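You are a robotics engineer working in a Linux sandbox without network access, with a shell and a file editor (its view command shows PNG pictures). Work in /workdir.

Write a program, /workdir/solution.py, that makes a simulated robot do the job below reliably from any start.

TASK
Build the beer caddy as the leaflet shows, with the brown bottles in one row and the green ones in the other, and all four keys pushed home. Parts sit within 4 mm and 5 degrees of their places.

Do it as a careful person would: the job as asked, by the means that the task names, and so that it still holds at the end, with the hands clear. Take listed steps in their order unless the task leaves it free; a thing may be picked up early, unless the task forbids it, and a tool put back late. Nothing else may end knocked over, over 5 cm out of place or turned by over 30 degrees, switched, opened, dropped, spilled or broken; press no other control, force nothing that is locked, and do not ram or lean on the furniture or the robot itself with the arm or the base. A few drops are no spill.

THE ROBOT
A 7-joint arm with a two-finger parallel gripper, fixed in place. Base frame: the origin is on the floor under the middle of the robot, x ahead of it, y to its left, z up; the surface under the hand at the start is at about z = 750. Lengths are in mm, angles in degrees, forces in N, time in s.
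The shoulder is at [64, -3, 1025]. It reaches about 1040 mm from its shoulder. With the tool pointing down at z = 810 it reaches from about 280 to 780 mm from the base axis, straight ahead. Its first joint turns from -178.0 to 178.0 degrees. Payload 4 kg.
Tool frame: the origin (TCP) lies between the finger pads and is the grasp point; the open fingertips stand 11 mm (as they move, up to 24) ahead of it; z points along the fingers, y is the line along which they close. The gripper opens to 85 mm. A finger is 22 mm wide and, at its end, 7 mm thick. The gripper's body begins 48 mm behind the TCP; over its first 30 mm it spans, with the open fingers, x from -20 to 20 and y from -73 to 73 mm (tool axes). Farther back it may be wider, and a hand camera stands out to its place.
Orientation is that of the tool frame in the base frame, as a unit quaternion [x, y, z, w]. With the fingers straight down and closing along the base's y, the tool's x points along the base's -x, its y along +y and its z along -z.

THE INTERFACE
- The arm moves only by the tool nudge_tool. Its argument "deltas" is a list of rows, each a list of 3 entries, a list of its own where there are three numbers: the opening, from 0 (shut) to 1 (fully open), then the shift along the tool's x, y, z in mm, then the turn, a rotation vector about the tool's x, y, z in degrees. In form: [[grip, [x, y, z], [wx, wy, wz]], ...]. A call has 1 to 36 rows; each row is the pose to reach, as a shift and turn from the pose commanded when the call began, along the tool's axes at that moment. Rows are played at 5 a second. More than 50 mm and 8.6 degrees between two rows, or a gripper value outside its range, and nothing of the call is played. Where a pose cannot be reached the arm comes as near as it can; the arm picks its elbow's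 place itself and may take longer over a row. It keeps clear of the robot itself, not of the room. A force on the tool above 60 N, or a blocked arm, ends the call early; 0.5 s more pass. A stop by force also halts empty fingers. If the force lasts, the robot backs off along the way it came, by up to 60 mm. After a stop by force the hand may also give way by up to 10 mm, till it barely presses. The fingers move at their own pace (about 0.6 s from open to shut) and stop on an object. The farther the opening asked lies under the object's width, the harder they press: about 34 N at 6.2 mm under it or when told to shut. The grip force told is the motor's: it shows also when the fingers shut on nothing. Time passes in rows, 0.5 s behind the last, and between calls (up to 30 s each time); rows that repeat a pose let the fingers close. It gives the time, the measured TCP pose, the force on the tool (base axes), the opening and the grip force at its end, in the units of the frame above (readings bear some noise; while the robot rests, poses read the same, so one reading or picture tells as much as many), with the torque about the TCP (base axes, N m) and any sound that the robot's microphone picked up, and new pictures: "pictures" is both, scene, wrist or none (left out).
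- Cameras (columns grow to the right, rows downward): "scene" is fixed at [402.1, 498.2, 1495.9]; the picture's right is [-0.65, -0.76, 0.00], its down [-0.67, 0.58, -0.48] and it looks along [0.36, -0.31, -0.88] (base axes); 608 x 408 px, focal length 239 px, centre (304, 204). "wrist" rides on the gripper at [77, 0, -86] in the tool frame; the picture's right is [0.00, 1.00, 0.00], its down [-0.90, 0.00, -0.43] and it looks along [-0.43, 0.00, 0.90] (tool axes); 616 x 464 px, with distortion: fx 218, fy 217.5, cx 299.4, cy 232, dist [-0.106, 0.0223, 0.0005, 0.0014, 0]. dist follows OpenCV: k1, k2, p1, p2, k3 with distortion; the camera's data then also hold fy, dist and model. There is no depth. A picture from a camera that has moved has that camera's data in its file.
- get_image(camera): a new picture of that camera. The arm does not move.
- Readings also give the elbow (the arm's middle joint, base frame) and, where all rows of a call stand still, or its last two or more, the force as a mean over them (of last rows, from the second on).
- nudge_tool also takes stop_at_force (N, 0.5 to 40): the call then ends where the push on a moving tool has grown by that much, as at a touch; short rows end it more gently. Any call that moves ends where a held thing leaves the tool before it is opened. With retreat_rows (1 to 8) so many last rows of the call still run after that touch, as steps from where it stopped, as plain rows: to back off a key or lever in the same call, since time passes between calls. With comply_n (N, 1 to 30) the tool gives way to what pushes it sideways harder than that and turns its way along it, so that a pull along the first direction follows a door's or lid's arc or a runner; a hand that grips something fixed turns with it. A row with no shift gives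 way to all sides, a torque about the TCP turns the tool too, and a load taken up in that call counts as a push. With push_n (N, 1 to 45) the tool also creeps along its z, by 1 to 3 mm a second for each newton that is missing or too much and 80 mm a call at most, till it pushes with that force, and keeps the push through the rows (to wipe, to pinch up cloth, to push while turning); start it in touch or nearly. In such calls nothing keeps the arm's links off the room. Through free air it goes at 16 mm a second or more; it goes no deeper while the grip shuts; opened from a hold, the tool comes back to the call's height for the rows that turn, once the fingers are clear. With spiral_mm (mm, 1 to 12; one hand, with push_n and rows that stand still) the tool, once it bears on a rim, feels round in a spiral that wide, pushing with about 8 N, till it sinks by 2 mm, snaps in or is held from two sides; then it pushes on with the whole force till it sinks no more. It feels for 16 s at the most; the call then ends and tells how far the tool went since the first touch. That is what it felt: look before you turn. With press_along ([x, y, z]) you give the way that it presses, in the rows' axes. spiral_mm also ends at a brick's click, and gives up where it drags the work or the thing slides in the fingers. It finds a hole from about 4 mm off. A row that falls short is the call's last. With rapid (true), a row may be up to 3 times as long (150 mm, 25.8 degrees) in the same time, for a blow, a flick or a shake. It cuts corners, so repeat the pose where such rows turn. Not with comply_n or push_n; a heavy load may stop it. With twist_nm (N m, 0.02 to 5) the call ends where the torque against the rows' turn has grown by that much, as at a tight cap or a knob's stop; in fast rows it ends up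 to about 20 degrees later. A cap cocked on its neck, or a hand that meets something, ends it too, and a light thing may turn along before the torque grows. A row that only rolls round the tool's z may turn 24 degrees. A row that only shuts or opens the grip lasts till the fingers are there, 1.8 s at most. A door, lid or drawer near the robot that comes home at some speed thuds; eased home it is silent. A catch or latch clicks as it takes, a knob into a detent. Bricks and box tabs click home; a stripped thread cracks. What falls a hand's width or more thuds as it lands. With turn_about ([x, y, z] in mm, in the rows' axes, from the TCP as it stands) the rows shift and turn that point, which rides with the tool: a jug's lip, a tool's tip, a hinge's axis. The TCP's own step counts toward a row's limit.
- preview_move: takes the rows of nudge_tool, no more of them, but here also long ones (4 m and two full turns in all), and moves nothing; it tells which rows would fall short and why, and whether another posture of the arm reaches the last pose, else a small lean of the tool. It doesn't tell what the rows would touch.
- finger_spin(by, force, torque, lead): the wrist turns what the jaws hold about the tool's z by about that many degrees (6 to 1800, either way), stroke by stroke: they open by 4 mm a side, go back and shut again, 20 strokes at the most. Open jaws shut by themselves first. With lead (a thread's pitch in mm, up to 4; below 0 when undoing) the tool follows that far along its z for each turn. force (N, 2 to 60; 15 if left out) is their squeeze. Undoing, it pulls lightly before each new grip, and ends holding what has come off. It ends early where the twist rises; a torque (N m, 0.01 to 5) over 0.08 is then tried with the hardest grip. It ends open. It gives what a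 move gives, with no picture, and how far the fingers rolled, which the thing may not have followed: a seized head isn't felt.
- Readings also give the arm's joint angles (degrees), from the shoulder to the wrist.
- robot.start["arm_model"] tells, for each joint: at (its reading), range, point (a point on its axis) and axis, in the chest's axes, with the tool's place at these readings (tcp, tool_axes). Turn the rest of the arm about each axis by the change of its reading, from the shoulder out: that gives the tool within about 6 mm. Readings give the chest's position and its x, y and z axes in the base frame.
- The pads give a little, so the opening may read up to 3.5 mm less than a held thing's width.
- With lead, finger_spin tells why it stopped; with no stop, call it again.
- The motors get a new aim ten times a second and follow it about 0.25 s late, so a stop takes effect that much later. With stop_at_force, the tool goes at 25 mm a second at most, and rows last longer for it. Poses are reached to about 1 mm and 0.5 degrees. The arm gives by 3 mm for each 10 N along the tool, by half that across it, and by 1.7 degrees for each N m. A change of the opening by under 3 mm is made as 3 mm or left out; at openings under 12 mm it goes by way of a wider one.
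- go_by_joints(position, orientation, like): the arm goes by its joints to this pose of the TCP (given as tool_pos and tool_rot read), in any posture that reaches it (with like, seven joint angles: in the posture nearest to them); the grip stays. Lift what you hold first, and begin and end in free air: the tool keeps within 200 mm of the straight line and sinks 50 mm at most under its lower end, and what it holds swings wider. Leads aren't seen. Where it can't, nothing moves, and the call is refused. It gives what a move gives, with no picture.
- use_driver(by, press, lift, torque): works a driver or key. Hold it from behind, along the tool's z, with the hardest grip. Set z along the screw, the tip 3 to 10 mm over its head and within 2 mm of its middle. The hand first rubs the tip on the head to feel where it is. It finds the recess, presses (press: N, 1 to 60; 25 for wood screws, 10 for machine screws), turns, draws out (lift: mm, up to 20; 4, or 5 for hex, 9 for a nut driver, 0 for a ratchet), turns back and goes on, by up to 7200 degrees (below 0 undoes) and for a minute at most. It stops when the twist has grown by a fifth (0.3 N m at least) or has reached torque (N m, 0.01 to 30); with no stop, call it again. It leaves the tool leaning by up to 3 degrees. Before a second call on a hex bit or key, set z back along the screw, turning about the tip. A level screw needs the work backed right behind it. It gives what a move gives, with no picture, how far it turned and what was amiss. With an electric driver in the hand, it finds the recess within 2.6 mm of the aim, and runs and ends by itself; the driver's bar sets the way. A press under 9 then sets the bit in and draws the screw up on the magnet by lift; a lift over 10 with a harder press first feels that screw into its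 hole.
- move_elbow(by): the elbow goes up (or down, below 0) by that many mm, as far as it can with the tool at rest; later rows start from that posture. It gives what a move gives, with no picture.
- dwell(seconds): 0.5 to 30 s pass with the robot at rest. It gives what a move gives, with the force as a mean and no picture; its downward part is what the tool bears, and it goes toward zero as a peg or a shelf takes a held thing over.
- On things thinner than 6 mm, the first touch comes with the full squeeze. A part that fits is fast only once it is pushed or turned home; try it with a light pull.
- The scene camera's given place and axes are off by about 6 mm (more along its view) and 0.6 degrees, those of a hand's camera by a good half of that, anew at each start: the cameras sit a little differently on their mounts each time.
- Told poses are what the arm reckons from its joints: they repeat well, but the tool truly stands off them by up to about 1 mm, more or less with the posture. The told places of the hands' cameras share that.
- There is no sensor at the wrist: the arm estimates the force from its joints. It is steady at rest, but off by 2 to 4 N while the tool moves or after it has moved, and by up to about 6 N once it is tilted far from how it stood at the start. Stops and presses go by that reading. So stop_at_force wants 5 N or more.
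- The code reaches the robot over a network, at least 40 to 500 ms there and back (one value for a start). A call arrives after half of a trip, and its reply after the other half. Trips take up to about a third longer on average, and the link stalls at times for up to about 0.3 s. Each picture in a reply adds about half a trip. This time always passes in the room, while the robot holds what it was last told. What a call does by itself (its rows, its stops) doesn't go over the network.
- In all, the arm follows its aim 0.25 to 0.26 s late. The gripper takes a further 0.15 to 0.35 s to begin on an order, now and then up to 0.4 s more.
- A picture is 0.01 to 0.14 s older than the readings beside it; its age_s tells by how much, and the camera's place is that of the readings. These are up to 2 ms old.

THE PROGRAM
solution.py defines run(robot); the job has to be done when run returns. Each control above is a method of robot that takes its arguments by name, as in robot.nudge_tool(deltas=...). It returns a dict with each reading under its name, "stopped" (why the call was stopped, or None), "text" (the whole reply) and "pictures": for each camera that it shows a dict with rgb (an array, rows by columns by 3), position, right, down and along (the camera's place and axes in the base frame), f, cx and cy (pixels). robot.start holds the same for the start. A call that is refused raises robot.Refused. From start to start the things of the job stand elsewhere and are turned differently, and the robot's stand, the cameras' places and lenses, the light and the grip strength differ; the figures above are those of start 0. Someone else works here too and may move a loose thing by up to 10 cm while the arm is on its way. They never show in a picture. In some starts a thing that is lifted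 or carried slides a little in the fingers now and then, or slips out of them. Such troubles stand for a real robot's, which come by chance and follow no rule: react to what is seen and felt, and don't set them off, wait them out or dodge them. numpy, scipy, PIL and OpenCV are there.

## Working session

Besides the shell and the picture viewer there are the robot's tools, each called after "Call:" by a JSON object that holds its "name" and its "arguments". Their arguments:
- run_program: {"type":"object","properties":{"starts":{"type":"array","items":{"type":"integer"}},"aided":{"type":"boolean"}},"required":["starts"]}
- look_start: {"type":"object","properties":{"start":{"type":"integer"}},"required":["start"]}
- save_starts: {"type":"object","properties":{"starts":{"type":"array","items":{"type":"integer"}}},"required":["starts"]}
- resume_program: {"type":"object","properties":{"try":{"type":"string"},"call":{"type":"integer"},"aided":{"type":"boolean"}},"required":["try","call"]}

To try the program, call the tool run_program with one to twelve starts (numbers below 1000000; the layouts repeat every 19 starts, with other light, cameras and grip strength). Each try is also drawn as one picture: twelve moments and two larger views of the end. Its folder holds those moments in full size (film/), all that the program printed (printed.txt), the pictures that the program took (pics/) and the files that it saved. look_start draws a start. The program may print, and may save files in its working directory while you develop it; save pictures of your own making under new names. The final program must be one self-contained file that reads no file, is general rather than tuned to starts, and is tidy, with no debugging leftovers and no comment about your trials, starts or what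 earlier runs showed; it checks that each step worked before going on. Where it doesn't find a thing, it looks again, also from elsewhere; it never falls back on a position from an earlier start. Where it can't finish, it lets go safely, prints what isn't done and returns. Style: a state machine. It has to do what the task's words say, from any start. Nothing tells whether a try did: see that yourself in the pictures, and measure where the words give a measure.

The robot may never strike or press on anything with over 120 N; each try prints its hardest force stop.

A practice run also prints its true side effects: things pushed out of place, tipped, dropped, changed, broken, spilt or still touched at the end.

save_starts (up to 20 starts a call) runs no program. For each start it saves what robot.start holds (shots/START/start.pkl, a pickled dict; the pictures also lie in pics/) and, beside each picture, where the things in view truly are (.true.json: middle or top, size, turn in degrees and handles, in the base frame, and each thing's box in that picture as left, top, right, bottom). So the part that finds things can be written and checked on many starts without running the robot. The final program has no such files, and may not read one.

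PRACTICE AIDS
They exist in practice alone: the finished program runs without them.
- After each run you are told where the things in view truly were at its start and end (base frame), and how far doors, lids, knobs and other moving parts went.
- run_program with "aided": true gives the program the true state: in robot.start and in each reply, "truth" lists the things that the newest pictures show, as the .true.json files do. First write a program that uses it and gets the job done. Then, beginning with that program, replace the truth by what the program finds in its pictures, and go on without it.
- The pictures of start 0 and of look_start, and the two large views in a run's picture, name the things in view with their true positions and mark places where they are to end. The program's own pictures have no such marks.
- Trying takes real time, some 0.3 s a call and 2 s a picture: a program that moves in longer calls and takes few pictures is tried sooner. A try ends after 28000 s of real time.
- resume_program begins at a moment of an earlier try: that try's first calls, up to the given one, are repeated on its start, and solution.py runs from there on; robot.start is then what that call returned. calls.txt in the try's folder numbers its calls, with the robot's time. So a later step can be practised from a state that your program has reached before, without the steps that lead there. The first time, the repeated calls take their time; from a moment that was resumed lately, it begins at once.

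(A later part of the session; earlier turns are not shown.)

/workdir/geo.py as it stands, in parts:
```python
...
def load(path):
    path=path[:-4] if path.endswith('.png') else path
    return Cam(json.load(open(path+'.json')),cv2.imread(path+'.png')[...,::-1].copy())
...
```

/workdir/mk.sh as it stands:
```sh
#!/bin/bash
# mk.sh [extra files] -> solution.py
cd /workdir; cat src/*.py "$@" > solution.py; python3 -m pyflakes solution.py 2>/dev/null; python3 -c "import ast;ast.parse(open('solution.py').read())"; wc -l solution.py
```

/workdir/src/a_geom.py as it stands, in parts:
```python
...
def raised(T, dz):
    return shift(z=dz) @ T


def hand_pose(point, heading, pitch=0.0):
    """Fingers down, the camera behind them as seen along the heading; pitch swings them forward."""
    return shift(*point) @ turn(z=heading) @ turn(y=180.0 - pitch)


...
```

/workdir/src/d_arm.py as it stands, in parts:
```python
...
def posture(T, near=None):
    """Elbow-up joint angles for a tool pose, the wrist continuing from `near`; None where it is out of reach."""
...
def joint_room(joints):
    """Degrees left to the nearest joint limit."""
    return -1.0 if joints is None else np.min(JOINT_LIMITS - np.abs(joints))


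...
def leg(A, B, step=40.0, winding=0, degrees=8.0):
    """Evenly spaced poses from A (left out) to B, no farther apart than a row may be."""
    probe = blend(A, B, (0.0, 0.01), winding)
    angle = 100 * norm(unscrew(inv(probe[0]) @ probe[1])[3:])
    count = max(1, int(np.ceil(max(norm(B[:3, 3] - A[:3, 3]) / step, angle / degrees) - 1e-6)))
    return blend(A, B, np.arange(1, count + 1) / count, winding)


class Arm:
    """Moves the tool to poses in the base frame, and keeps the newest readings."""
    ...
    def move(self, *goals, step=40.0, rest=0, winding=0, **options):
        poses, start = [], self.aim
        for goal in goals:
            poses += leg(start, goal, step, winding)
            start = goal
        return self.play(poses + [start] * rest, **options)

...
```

```bash
cd /workdir && cat src/c_view.py src/d_arm.py dbg.py e4.py dev.py
```

```text
# ---------------------------------------------------------------- pictures

class View:
    """One picture with its camera. `mount` is shared by all views of a camera and corrects its told pose."""

    def __init__(self, picture, mount, tool=None, opening=85.0):
        self.rgb = np.asarray(picture["rgb"])[..., :3].astype(np.float32)
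        u, _, vt = np.linalg.svd(np.array([picture["right"], picture["down"], picture["along"]], float).T)
        self.told = shift(*picture["position"])
        self.told[:3, :3] = u @ vt
        self.mount, self.tool, self.opening = mount, tool, opening
        self.focal = np.array([picture["f"], picture.get("fy", picture["f"])], float)
        self.middle = np.array([picture["cx"], picture["cy"]], float)
        self.lens = np.array(picture.get("dist", np.zeros(5)), float)

    @property
    def pose(self):
        return self.told @ self.mount

    @property
    def eye(self):
        return self.pose[:3, 3]

    def pixels(self, points, pose=None):
        local = carry(inv(self.pose if pose is None else pose), points)
        depth = np.maximum(local[..., 2], 1e-3)
        x, y = local[..., 0] / depth, local[..., 1] / depth
        r2 = np.minimum(x * x + y * y, 9.0)
        k1, k2, p1, p2, k3 = self.lens
        radial = 1 + r2 * (k1 + r2 * (k2 + r2 * k3))
        bent = np.stack([x * radial + 2 * p1 * x * y + p2 * (r2 + 2 * x * x),
                         y * radial + p1 * (r2 + 2 * y * y) + 2 * p2 * x * y], -1)
        return np.clip(bent * self.focal + self.middle, -1e4, 1e4)

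    def rays(self, pixels):
        matrix = np.array([[self.focal[0], 0, self.middle[0]], [0, self.focal[1], self.middle[1]], [0, 0, 1]])
        ideal = cv2.undistortPointsIter(np.asarray(pixels, float).reshape(-1, 1, 2), matrix, self.lens, None, None,
                                        (cv2.TERM_CRITERIA_COUNT, 20, 0))[:, 0]
        rays = np.c_[ideal, np.ones(len(ideal))] @ self.pose[:3, :3].T
        return rays / norm(rays)[:, None]

    def on_level(self, pixels, z):
        rays = self.rays(pixels)
        return self.eye + rays * ((z - self.eye[2]) / np.minimum(rays[:, 2], -1e-3))[:, None]

    def frames(self, pixels, border=3):
        height, width = self.rgb.shape[:2]
        return ((pixels >= border) & (pixels <= (width - 1 - border, height - 1 - border))).all(-1)

    def sees(self, points, things=()):
        """Which points are in the picture, and neither behind the hand nor behind one of the things."""
        seen = self.frames(self.pixels(points))
        screens = [(shape, T, -0.05) for shape, T in things]
        if self.tool is not None:
            screens.append((finger_shape(self.opening), self.tool, 2.0))
        for shape, T, grow in screens:
            back = inv(T)
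            which = np.flatnonzero(seen)
            eye, local = carry(back, self.eye), carry(back, points[which])
            ray = local - eye
            nearest = np.clip(ray @ (shape.centre - eye) / np.sum(ray * ray, 1), 0, 1)
            near = norm(eye + ray * nearest[:, None] - shape.centre) < shape.radius + 3
            if near.any():
                seen[which[near][shape.hides(eye, local[near], grow)]] = False
        return seen


def sample(image, pixels):
    """The image at an array of pixels with two leading axes."""
    pixels = pixels.astype(np.float32)
    return cv2.remap(image, pixels[..., 0], pixels[..., 1], cv2.INTER_LINEAR, borderMode=cv2.BORDER_REPLICATE)


def find_edges(view, points, ways, reach):
    """For model edge points: the nearby picture edge, the direction across it, and its contrast."""
    at = view.pixels(points)
    along = view.pixels(points + 0.5 * ways) - at
    along /= np.maximum(norm(along), 1e-9)[:, None]
    across = along[:, ::-1] * (1, -1)
    steps = np.arange(-reach - 2.0, reach + 2.01, 0.5)
    line = at[:, None] + steps[None, :, None] * across[:, None]
    profile = sum(sample(view.rgb, line + k * along[:, None]) for k in (-1.0, 0.0, 1.0)) / 3
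    slope = norm(ndimage.gaussian_filter1d(profile, 1.3, axis=1, order=1, mode="nearest")) * 2
    inner = slope[:, 1:-1]
    peaks = (inner >= slope[:, :-2]) & (inner > slope[:, 2:]) & (np.abs(steps[1:-1]) <= reach)
    merit = np.sqrt(inner) * peaks * np.exp(-(steps[1:-1] / reach) ** 2)
    best = merit.argmax(1) + 1
    rows = np.arange(len(at))
    before, top, after = slope[rows, best - 1], slope[rows, best], slope[rows, best + 1]
    offset = steps[best] + 0.25 * np.clip((after - before) / np.maximum(2 * top - before - after, 1e-6), -1, 1)
    return at + offset[:, None] * across, across, top * (merit.max(1) > 0)


class Fit:
    """The outcome of fitting: values, their spread, and the share of the model's edges that the pictures bear out."""

    def __init__(self, values, spread, share, count):
        self.values, self.spread, self.share, self.count = values, spread, share, count


def fit_edges(views, layout, leeway, reaches=(6, 4, 3, 2, 2), others=(), mount=None, start=None):
    """Finds the values for which the things of layout(values, view) lie best on the pictures' edges.

    leeway is how far each value is expected to be from 0; mount(values) may give the camera's correction.
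    """
    leeway = np.asarray(leeway, float)
    values = np.zeros(len(leeway)) if start is None else np.array(start, float)
    spread, share, count = leeway, 0.0, 0
    for reach in reaches:
        if mount:
            views[0].mount[:] = mount(values)
        matches = []
        for view in views:
            things = layout(values, view)
            for index, (shape, T) in enumerate(things):
                points = carry(T, shape.points)
                seen = view.sees(points, list(things) + list(others))
                if seen.any():
                    found = find_edges(view, points[seen], shape.ways[seen] @ T[:3, :3].T, reach)
                    matches.append((view, index, shape.points[seen], *found))
        if not matches:
            break

        def misses(trial):
            placed = {view: layout(trial, view) for view in views}
            correction = mount(trial) if mount else None
            return np.concatenate([
                np.sum((view.pixels(carry(placed[view][index][1], points),
                                    None if correction is None else view.told @ correction) - target) * across, 1)
                for view, index, points, target, across, _ in matches])

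        contrast = np.concatenate([m[-1] for m in matches])
        trust = np.clip((contrast - 3.0) / 15.0, 0, 1)
        base = misses(values)
        slopes = np.array([(misses(values + 0.01 * e) - base) / 0.01 for e in np.eye(len(values))]).T
        step = np.zeros(len(values))
        for scale in np.geomspace(reach / 1.5, max(0.4, reach / 5), 5):
            weight = trust / (1 + ((base + slopes @ step) / scale) ** 2) ** 2
            normal = (slopes.T * weight) @ slopes + np.diag(1 / leeway ** 2)
            step = -np.linalg.solve(normal, slopes.T @ (weight * base) + values / leeway ** 2)
        values = values + step
        agree = (np.abs(base + slopes @ step) < 0.8) & (contrast > 5.0)
        spread, share, count = np.sqrt(np.diag(np.linalg.inv(normal))), agree.mean(), int(agree.sum())
    if mount:
        views[0].mount[:] = mount(values)
    return Fit(values, spread, share, count)


# ---------------------------------------------------------------- the arm

SHOULDER = np.array([60.0, 0.0, 1025.0])
UPPER_ARM, FOREARM, HAND_LENGTH = 420.8, 314.3, 309.5
JOINT_LIMITS = np.array([175, 126, 175, 145, 175, 117, 175.0])
FULL_OPENING = 85.0


def posture(T, near=None):
    """Elbow-up joint angles for a tool pose, the wrist continuing from `near`; None where it is out of reach."""
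    wrist = T[:3, 3] - HAND_LENGTH * T[:3, 2] - SHOULDER
    span = norm(wrist)
    if not 255 < span < 722:
        return None
    bend = np.arccos((span ** 2 - UPPER_ARM ** 2 - FOREARM ** 2) / (2 * UPPER_ARM * FOREARM))
    lean = np.arccos(wrist[2] / span) - np.arcsin(FOREARM * np.sin(bend) / span)
    swing, lean, bend = bearing(wrist), np.degrees(lean), np.degrees(bend)
    R = (turn(z=swing) @ turn(y=lean + bend))[:3, :3].T @ T[:3, :3] * (-1, -1, 1)
    first, second, third = np.degrees([-np.arctan2(R[1, 2], R[0, 2]), np.arccos(np.clip(R[2, 2], -1, 1)),
                                       -np.arctan2(R[2, 1], -R[2, 0])])
    near = np.zeros(7) if near is None else np.asarray(near, float)
    options = []
    for angles in ((first, second, third), (first + 180, -second, third + 180)):
        options.append(near[4:] + wrap(np.array(angles) - near[4:]))
    return np.r_[swing, lean, 0.0, bend, min(options, key=lambda o: abs(o[0] - near[4]))]


def joint_room(joints):
    """Degrees left to the nearest joint limit."""
    return -1.0 if joints is None else np.min(JOINT_LIMITS - np.abs(joints))


def blend(A, B, fractions, winding=0):
    """Poses between A and B: the z axis swings the short way, and the roll about it takes `winding` extra turns."""
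    axis = np.cross(A[:3, 2], B[:3, 2])
    angle = np.degrees(np.arctan2(norm(axis), A[:3, 2] @ B[:3, 2]))
    roll_about = UP if winding or abs(A[2, 2]) + abs(B[2, 2]) > 1 else A[:3, 2]
    change = Rotation.from_matrix(B[:3, :3] @ A[:3, :3].T).as_quat()
    roll = wrap(2 * np.degrees(np.arctan2(change[:3] @ roll_about, change[3]))) + 360 * winding
    rest = unscrew(inv(turn(*roll_about * roll) @ A) @ B)[3:]
    poses = []
    for f in fractions:
        T = turn(*roll_about * roll * f) @ A @ turn(*rest * f)
        T[:3, 3] = A[:3, 3] + f * (B[:3, 3] - A[:3, 3])
        poses.append(T)
    return poses


def leg(A, B, step=40.0, winding=0, degrees=8.0):
    """Evenly spaced poses from A (left out) to B, no farther apart than a row may be."""
    probe = blend(A, B, (0.0, 0.01), winding)
    angle = 100 * norm(unscrew(inv(probe[0]) @ probe[1])[3:])
    count = max(1, int(np.ceil(max(norm(B[:3, 3] - A[:3, 3]) / step, angle / degrees) - 1e-6)))
    return blend(A, B, np.arange(1, count + 1) / count, winding)


class Arm:
    """Moves the tool to poses in the base frame, and keeps the newest readings."""

    def __init__(self, robot):
        self.robot = robot
        self.opening = FULL_OPENING
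        self.mounts = {"wrist": np.eye(4), "scene": np.eye(4)}
        self.read(robot.start)
        self.aim = self.pose.copy()

    def read(self, reply):
        self.reply = reply
        self.pose = shift(*reply["tool_pos"])
        self.pose[:3, :3] = Rotation.from_quat(reply["tool_rot"]).as_matrix()
        self.force = np.array(reply["ft_force"], float)
        self.width = float(reply["gripper_width"])
        self.joints = np.array(reply["joint angles"], float)

    def play(self, poses, opening=None, pictures="none", **options):
        """Plays the poses as rows. Returns False if the arm was stopped or fell short."""
        if opening is not None:
            self.opening = float(np.clip(opening, 0, FULL_OPENING))
        for first in range(0, len(poses), 36):
            batch = poses[first:first + 36]
            rows = [unscrew(inv(self.aim) @ T) for T in batch]
            self.read(self.robot.nudge_tool(
                deltas=[[self.opening / FULL_OPENING, row[:3].tolist(), row[3:].tolist()] for row in rows],
                pictures=pictures if first + 36 >= len(poses) else "none", **options))
            self.aim = batch[-1].copy()
            if self.reply["stopped"] or "commanded pose" in self.reply["text"]:
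                self.aim = self.pose.copy()
                return False
        return True

    def move(self, *goals, step=40.0, rest=0, winding=0, **options):
        poses, start = [], self.aim
        for goal in goals:
            poses += leg(start, goal, step, winding)
            start = goal
        return self.play(poses + [start] * rest, **options)

    def grip(self, opening):
        self.play([self.aim], opening)

    def view(self, camera="wrist", reply=None):
        picture = (reply or self.robot.get_image(camera=camera))["pictures"][camera]
        if camera == "scene":
            return View(picture, self.mounts[camera])
        return View(picture, self.mounts[camera], self.pose.copy(), self.width)


np.set_printoptions(precision=2, suppress=True, linewidth=160)
def st(a,tag=''):
    e=unscrew(inv(a.aim)@a.pose); q=posture(a.pose,a.joints)
    print(tag,'t',a.reply['time'],'p',a.pose[:3,3],'err',e,'F',a.force,'w',a.width,'q',a.joints.round().astype(int),'model',None if q is None else q.round().astype(int),a.reply['stopped'] or '')
def go(a,T,**kw):
    """pick the winding that keeps the wrist in range"""
    best=None
    for w in (0,1,-1):
        q=a.joints; room=99
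        for P in leg(a.aim,T,40,w):
            q2=posture(P,q); room=min(room,joint_room(q2)); q=q if q2 is None else q2
        room=min(room,8)-abs(w)*.1
        if best is None or room>best[0]: best=(room,w)
    ok=a.move(T,winding=best[1],**kw); st(a,'go %.0f w%d'%best)
    if not ok: print(a.reply['text'])
    return ok
def run(robot):
    a=Arm(robot)
    a.move(raised(a.aim,1130-a.aim[2,3]))
    for p,h in [((430,-280,1130),-125),((450,0,1130),-90),((430,330,1130),-50),((540,330,1080),205),((470,180,1130),105),((470,-150,1130),75)]:
        go(a,hand_pose(p,h),rest=1,pictures='wrist')
    if robot.start['tool_pos'][0]==316.9:
        T=hand_pose((500,100,900),90); go(a,T)
        for k in range(3):
            for s in (.2,.2,.2,.2,-.2,-.2,-.2,-.2,.5,-.5):
                d=np.zeros(3); d[k]=s; a.move(shift(*d)@a.aim); print(k,s,a.aim[:3,3]-T[:3,3],a.pose[:3,3]-T[:3,3],a.force)
        a.move(hand_pose((500,100,1400),90)); print(a.reply['text'],a.reply.keys())
import glob,json,pickle,os,sys
exec(''.join(open(f).read() for f in sorted(glob.glob('/workdir/src/*.py'))))
NOMINAL=shift(77,0,-86); NOMINAL[:3,:3]=np.array([[0,1,0],[-0.9027,0,-0.4303],[-0.4303,0,0.9027]]).T
def loadview(path,mount,opening=85.):
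    d=json.load(open(path+'.json')); d['rgb']=cv2.imread(path+'.png')[...,::-1]
    v=View(d,mount,None,opening)
    if 'wrist' in path: v.tool=v.told@inv(NOMINAL)
    return v
def overlay(v,things,s=3,crop=None,others=(),pad=25):
    im=cv2.resize(v.rgb[...,::-1].astype('u1'),None,fx=s,fy=s,interpolation=cv2.INTER_CUBIC); al=[]
    for sh,T in things:
        P=carry(T,sh.points); ok=v.sees(P,list(things)+list(others))
        for u in v.pixels(P[ok]):
            c=((u+.5)*s-.5); al.append(c); cv2.circle(im,(int(c[0]*16),int(c[1]*16)),12,(255,0,255),-1,cv2.LINE_AA,4)
    if crop is None and al:
        al=np.array(al); l,t=np.maximum(al.min(0)-pad*s,0).astype(int); r,b=(al.max(0)+pad*s).astype(int); return im[t:b,l:r]
    if crop is None: return im
    l,t,r,b=[int(c*s) for c in crop]; return im[t:b,l:r]
def tile(ims,cols,out='v/a.png'):
    rows=[]
    for j in range(0,len(ims),cols):
        H=max(i.shape[0] for i in ims[j:j+cols]); rows.append(np.hstack([cv2.copyMakeBorder(i,0,H-i.shape[0],0,4,0) for i in ims[j:j+cols]]))
    W=max(r.shape[1] for r in rows); cv2.imwrite(out,np.vstack([cv2.copyMakeBorder(r,0,4,0,W-r.shape[1],0) for r in rows]))
def rectv(v,T,xr,yr,s=4,grid=10,lab=20,axes=(0,1),gamma=1):
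    xs=np.arange(xr[0],xr[1],1/s); ys=np.arange(yr[1],yr[0],-1/s); X,Y=np.meshgrid(xs,ys)
    P=T[:3,3]+X[...,None]*T[:3,axes[0]]+Y[...,None]*T[:3,axes[1]]; u=v.pixels(P).astype('f4')
    im=cv2.remap(v.rgb[...,::-1].astype('u1'),u[...,0],u[...,1],cv2.INTER_CUBIC); im=(255*(im/255.)**gamma).astype('u1')
    if grid:
        ov=im.copy()
        for g in range(int(np.ceil(xr[0]/grid))*grid,int(xr[1])+1,grid): a=int(round((g-xr[0])*s)); cv2.line(ov,(a,0),(a,len(ys)),(255,255,0),1)
        for g in range(int(np.ceil(yr[0]/grid))*grid,int(yr[1])+1,grid): a=int(round((yr[1]-g)*s)); cv2.line(ov,(0,a),(len(xs),a),(255,255,0),1)
        im=cv2.addWeighted(im,.7,ov,.3,0)
        for g in range(int(np.ceil(xr[0]/lab))*lab,int(xr[1])+1,lab): cv2.putText(im,str(g),(int((g-xr[0])*s)+1,12),0,.42,(255,0,255),1)
        for g in range(int(np.ceil(yr[0]/lab))*lab,int(yr[1])+1,lab): cv2.putText(im,str(g),(1,int((yr[1]-g)*s)-1),0,.42,(255,0,255),1)
    return im
def edge_report(views,shape,T,others=(),reach=2.5,minn=6):
    """per straight edge: least-squares 3D offset of the picture edges"""
    groups={}
    for v in views:
        P=carry(T,shape.points); ok=v.sees(P,[(shape,T)]+list(others))
        if not ok.any(): continue
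        tgt,ac,con=find_edges(v,P[ok],shape.ways[ok]@T[:3,:3].T,reach)
        at=v.pixels(P[ok]); r=np.sum((tgt-at)*ac,1)
        J=np.array([np.sum((v.pixels(P[ok]+.1*T[:3,k])-at)*ac,1)/.1 for k in range(3)]).T
        for p,w,ri,j,c in zip(shape.points[ok],shape.ways[ok],r,J,con):
            if c<8: continue
            w=w*np.sign(w[np.argmax(np.abs(w))]); key=tuple(np.round(np.r_[w,p-w*(p@w)],1)+0.); groups.setdefault(key,[]).append(np.r_[j,ri])
    for k,g in sorted(groups.items()):
        g=np.array(g)
        if len(g)<minn: continue
        w=np.ones(len(g))
        for _ in range(6):
            A=(g[:,:3].T*w)@g[:,:3]+np.eye(3)*.05; d=np.linalg.solve(A,g[:,:3].T@(w*g[:,3])); e=g[:,3]-g[:,:3]@d; w=1/(1+(e/.4)**2)
        sd=np.sqrt(np.diag(np.linalg.inv(A)))*.4
        print('dir',*[float(x) for x in k[:3]],'at',*[float(x) for x in k[3:]],'n',len(g),'off',' '.join('%5.2f'%x if s<.5 else '    -' for x,s in zip(d,sd)),'med %.2f'%np.median(np.abs(e)))
np.set_printoptions(precision=2,suppress=True,linewidth=160)
```

View /workdir/start0/pics/000_scene.png

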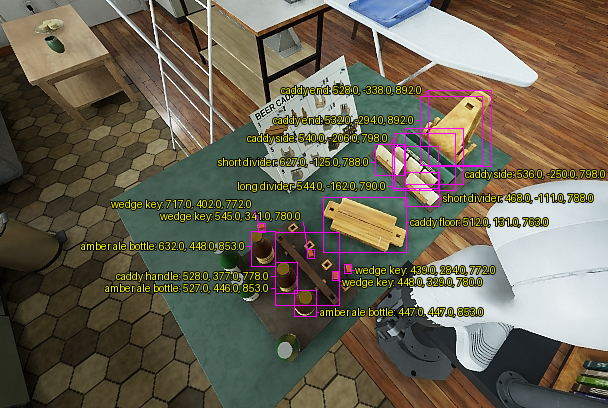

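```bash
cd /workdir && cat mont.py up.py; ls runs/006_start0/pics; python3 - <<'E'
import json
d=json.load(open('shots/0/pics/000_scene.true.json'))
print(json.dumps(d)[:3000])
E
python3 - <<'E'
import pickle
for k in range(19):
    s=pickle.load(open(f'/workdir/shots/{k}/start.pkl','rb'))
    print(k,s['tool_pos'],s['tool_rot'],s['joint angles'],s['chest position'],s['pictures']['scene']['position'],s['pictures']['scene']['f'],s['pictures']['scene']['rgb'].shape,s['pictures']['wrist']['f'])
E
```

```text
import sys,cv2,numpy as np
# mont.py out scale cols l,t,r,b files...
out=sys.argv[1]; s=float(sys.argv[2]); cols=int(sys.argv[3]); l,t,r,b=map(int,sys.argv[4].split(','))
ims=[]
for f in sys.argv[5:]:
    im=cv2.resize(cv2.imread(f)[t:b,l:r],None,fx=s,fy=s,interpolation=cv2.INTER_CUBIC if s>1 else cv2.INTER_AREA)
    cv2.putText(im,f.split('/')[-1][:-4],(3,14),0,.5,(255,0,255),1); ims.append(im)
H=max(i.shape[0] for i in ims); W=max(i.shape[1] for i in ims)
ims=[cv2.copyMakeBorder(i,0,H-i.shape[0],0,W-i.shape[1],0) for i in ims]
while len(ims)%cols: ims.append(ims[0]*0)
cv2.imwrite(out,np.vstack([np.hstack(ims[j:j+cols]) for j in range(0,len(ims),cols)]))
import sys,cv2
# up.py src dst scale [l t r b]
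im=cv2.imread(sys.argv[1]); s=float(sys.argv[3])
if len(sys.argv)>4:
    l,t,r,b=map(int,sys.argv[4:8]); im=im[t:b,l:r]
cv2.imwrite(sys.argv[2],cv2.resize(im,None,fx=s,fy=s,interpolation=cv2.INTER_CUBIC))
000_scene.json
000_scene.png
000_wrist.json
000_wrist.png
002_wrist.json
002_wrist.png
004_wrist.json
004_wrist.png
005_wrist.json
005_wrist.png
007_wrist.json
007_wrist.png
008_wrist.json
008_wrist.png
010_wrist.json
010_wrist.png
{"time_s": 0.0, "things": [{"name": "caddy floor", "centre": [512.0, 131.0, 763.0], "size": [272.0, 124.0, 26.0], "yaw": 25.0, "tilt": 0, "foot_top_z": [750.0, 776.0], "box": [323, 197, 406, 252]}, {"name": "caddy end", "centre": [528.0, -338.0, 892.0], "size": [12.0, 172.0, 268.0], "yaw": -95.0, "tilt": 0, "foot_top_z": [758.0, 1026.0], "box": [428, 90, 491, 166]}, {"name": "caddy side", "centre": [536.0, -250.0, 798.0], "size": [244.0, 9.0, 80.0], "yaw": -5.0, "tilt": 0, "foot_top_z": [758.0, 838.0], "box": [405, 128, 463, 184]}, {"name": "short divider", "centre": [468.0, -111.0, 788.0], "size": [6.0, 124.0, 60.0], "yaw": -95.0, "tilt": 0, "foot_top_z": [758.0, 818.0], "box": [405, 172, 439, 206]}, {"name": "caddy end", "centre": [532.0, -294.0, 892.0], "size": [12.0, 172.0, 268.0], "yaw": -95.0, "tilt": 0, "foot_top_z": [758.0, 1026.0], "box": [420, 96, 482, 165]}, {"name": "caddy side", "centre": [540.0, -206.0, 798.0], "size": [244.0, 9.0, 80.0], "yaw": -5.0, "tilt": 0, "foot_top_z": [758.0, 838.0], "box": [394, 133, 455, 190]}, {"name": "short divider", "centre": [627.0, -125.0, 788.0], "size": [6.0, 124.0, 60.0], "yaw": -95.0, "tilt": 0, "foot_top_z": [758.0, 818.0], "box": [375, 144, 404, 175]}, {"name": "long divider", "centre": [544.0, -162.0, 790.0], "size": [190.0, 6.0, 65.0], "yaw": -5.0, "tilt": 0, "foot_top_z": [758.0, 823.0],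 "box": [392, 146, 438, 188]}, {"name": "caddy handle", "centre": [528.0, 377.0, 778.0], "size": [272.0, 22.0, 16.0], "yaw": 1.0, "tilt": 0, "foot_top_z": [770.0, 786.0], "box": [275, 232, 339, 305]}, {"name": "wedge key", "centre": [545.0, 341.0, 780.0], "size": [14.0, 22.0, 44.0], "yaw": 67.0, "tilt": 0, "foot_top_z": [758.0, 802.0], "box": [307, 249, 314, 258]}, {"name": "wedge key", "centre": [439.0, 284.0, 772.0], "size": [14.0, 22.0, 44.0], "yaw": -126.0, "tilt": 0, "foot_top_z": [750.0, 794.0], "box": [344, 264, 351, 273]}, {"name": "wedge key", "centre": [448.0, 329.0, 780.0], "size": [14.0, 22.0, 44.0], "yaw": 47.0, "tilt": 0, "foot_top_z": [758.0, 802.0], "box": [332, 271, 338, 280]}, {"name": "wedge key", "centre": [717.0, 402.0, 772.0], "size": [14.0, 22.0, 44.0], "yaw": -33.0, "tilt": 0, "foot_top_z": [750.0, 794.0], "box": [258, 223, 265, 232]}, {"name": "amber ale bottle", "centre": [447.0, 447.0, 853.0], "size": [56.0, 55.0, 191.0], "yaw": -144.0, "tilt": 0, "foot_top_z": [758.0, 949.0], "box": [294, 290, 316, 316]}, {"name": "amber ale bottle", "centre": [527.0, 446.0, 853.0], "size": [56.0, 55.0, 191.0], "yaw": -89.0, "tilt": 0, "foot_top_z": [758.0, 949.0], "box": [275, 262, 297, 293]}, {"name": "amber ale bottle", "centre": [632.0, 448.0, 853.0], "size": [56.0, 55.0, 191.0], "yaw": -89.0, "tilt": 0, "foot_top_z": [758.0, 949.0], "box": [251, 231, 275, 266]}]}
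0 [316.9, 333.3, 1036.9] [0.0, 1.0, 0.0, 0.0] [51.5, 16.2, -0.9, 88.9, 0.3, 74.8, 127.6] [0.2, 0.1, 1024.8] [ 402.1  498.2 1495.9] 239.1 (408, 608, 3) 218.0
1 [431.1, 159.7, 1033.7] [-0.001, 1.0, 0.0, 0.0] [-10.8, 20.0, -46.8, 91.3, 15.0, 75.2, 141.9] [-0.1, 0.0, 1024.8] [ 400.8 -646.1 1496.3] 302.1 (408, 608, 3) 218.0
2 [458.2, 37.3, 1068.2] [-0.001, 1.0, 0.0, 0.0] [-41.6, 27.6, -73.2, 86.6, 26.4, 85.3, 148.3] [-0.3, 0.2, 1024.7] [  53.1 -496.8 1337.3] 237.2 (408, 608, 3) 218.0
3 [464.1, 17.5, 1092.4] [0.0, 1.0, 0.0, 0.0] [-45.3, 34.0, -84.9, 81.9, 33.9, 93.8, 143.9] [0.1, 0.1, 1024.8] [  54.2  497.9 1337.5] 310.3 (408, 608, 3) 218.0
4 [466.2, 253.9, 1064.3] [0.0, 1.0, -0.001, 0.0] [19.5, 24.9, -20.1, 72.9, 8.4, 83.7, 141.2] [-0.4, 0.2, 1024.9] [ 402.6 -644.6 1493.5] 280.2 (408, 608, 3) 218.0
5 [459.6, -15.7, 1105.4] [0.0, 1.0, 0.0, 0.0] [-48.9, 26.7, -74.6, 80.6, 25.7, 91.6, 156.8] [-0.1, -0.2, 1024.7] [  53.7 -497.2 1337. ] 312.7 (408, 608, 3) 218.0
6 [341.5, -249.2, 1113.7] [0.0, 1.0, 0.0, 0.0] [-34.9, 8.3, 8.2, 85.0, -1.2, 86.8, -136.9] [-0.0, 0.2, 1024.7] [ 399.5 -646.6 1495.8] 248.5 (408, 608, 3) 218.0
7 [440.6, -132.6, 1099.2] [-0.001, 1.0, 0.0, 0.0] [-0.9, 12.5, 24.0, 83.3, -5.1, 85.3, -155.1] [-0.1, -0.1, 1024.9] [  52.4 -496.5 1497. ] 265.8 (408, 608, 3) 218.0
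8 [346.8, 146.3, 1133.3] [0.0, 1.0, 0.0, 0.0] [15.6, 1.4, -11.6, 89.2, 0.3, 89.5, 152.8] [0.0, -0.1, 1024.7] [ 222.2 -497.  1496. ] 266.9 (408, 608, 3) 218.0
9 [435.5, -148.2, 1104.5] [0.0, 1.0, 0.0, 0.0] [2.2, 12.9, 31.3, 82.5, -6.7, 86.4, -151.1] [-0.1, 0.0, 1024.7] [  52.5 -495.7 1337.8] 249.2 (408, 608, 3) 218.0
10 [415.7, -196.1, 1086.8] [0.0, 1.0, 0.0, 0.0] [-5.6, 13.5, 30.7, 84.9, -6.9, 83.4, -143.5] [-0.0, -0.0, 1024.8] [  54.1 -498.3 1337.2] 232.0 (408, 608, 3) 218.0
11 [463.4, 48.0, 1092.1] [0.001, 1.0, 0.0, 0.0] [-40.6, 33.9, -84.3, 81.7, 33.8, 93.7, 139.9] [-0.1, 0.1, 1024.7] [ 401.7 -497.5 1336. ] 203.8 (408, 608, 3) 218.0
12 [465.8, 279.9, 1071.7] [0.001, 1.0, 0.0, 0.0] [27.8, 25.8, -11.1, 68.9, 4.8, 85.6, 141.7] [0.0, -0.1, 1024.7] [  54.1 -498.3 1337.3] 257.4 (408, 608, 3) 218.0
13 [447.9, -105.1, 1125.2] [0.0, 1.0, 0.0, 0.0] [12.2, 12.9, 36.4, 79.3, -7.6, 90.3, -156.5] [-0.1, -0.3, 1024.8] [ 223.9  499.  1496.3] 228.6 (408, 608, 3) 218.0
14 [394.9, 234.5, 1106.0] [0.001, 1.0, 0.0, 0.0] [25.7, 13.6, -12.0, 80.2, 2.8, 86.5, 142.4] [-0.1, 0.0, 1024.8] [  53.9 -497.  1337.4] 297.9 (408, 608, 3) 218.0
15 [256.5, 381.1, 1068.5] [0.0, 1.0, -0.001, 0.0] [60.4, 16.5, -3.0, 82.7, 0.9, 80.9, 116.6] [-0.1, -0.1, 1024.9] [ 402.4 -496.2 1337.3] 207.8 (408, 608, 3) 218.0
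16 [478.0, -258.9, 1042.9] [0.0, 1.0, -0.001, 0.0] [-9.6, 27.8, 37.3, 75.0, -16.6, 82.5, -134.2] [0.0, -0.2, 1024.8] [ 223.4  497.8 1496.8] 257.7 (408, 608, 3) 218.0
17 [453.0, 77.4, 1118.5] [-0.001, 1.0, 0.0, 0.0] [-32.3, 22.9, -66.4, 78.3, 20.9, 92.0, 148.5] [0.1, -0.0, 1024.9] [  54.9 -499.3 1337.4] 212.6 (408, 608, 3) 218.0
18 [445.3, 312.4, 1035.2] [0.0, 1.0, 0.001, 0.001] [36.9, 26.4, -3.1, 74.2, 1.4, 79.3, 140.0] [-0.1, 0.3, 1024.9] [ 398.2 -494.8 1493.7] 245.0 (408, 608, 3) 218.0
```

```bash
cd /workdir && cat > e5.py <<'E'
def run(robot):
    a=Arm(robot)
    a.move(raised(a.aim,1130-a.aim[2,3]))
    for p,h in [((430,-280,1130),-125),((450,0,1130),-90),((430,330,1130),-50),((430,470,1110),-75),((540,330,1080),205),((600,60,1080),180),((470,180,1130),105),((470,-150,1130),75)]:
        T=hand_pose(p,h)
        best=None
        for w in (0,1,-1):
            q=a.joints; room=99
            for P in leg(a.aim,T,40,w):
                q2=posture(P,q); room=min(room,joint_room(q2)); q=q if q2 is None else q2
            room=min(room,8)-abs(w)*.1
            if best is None or room>best[0]: best=(room,w)
        ok=a.move(T,winding=best[1],rest=1,pictures='wrist')
        if not ok or best[0]<3: print(p,h,best,ok,a.joints)
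E
./mk.sh e5.py
```

```text
485 solution.py
```

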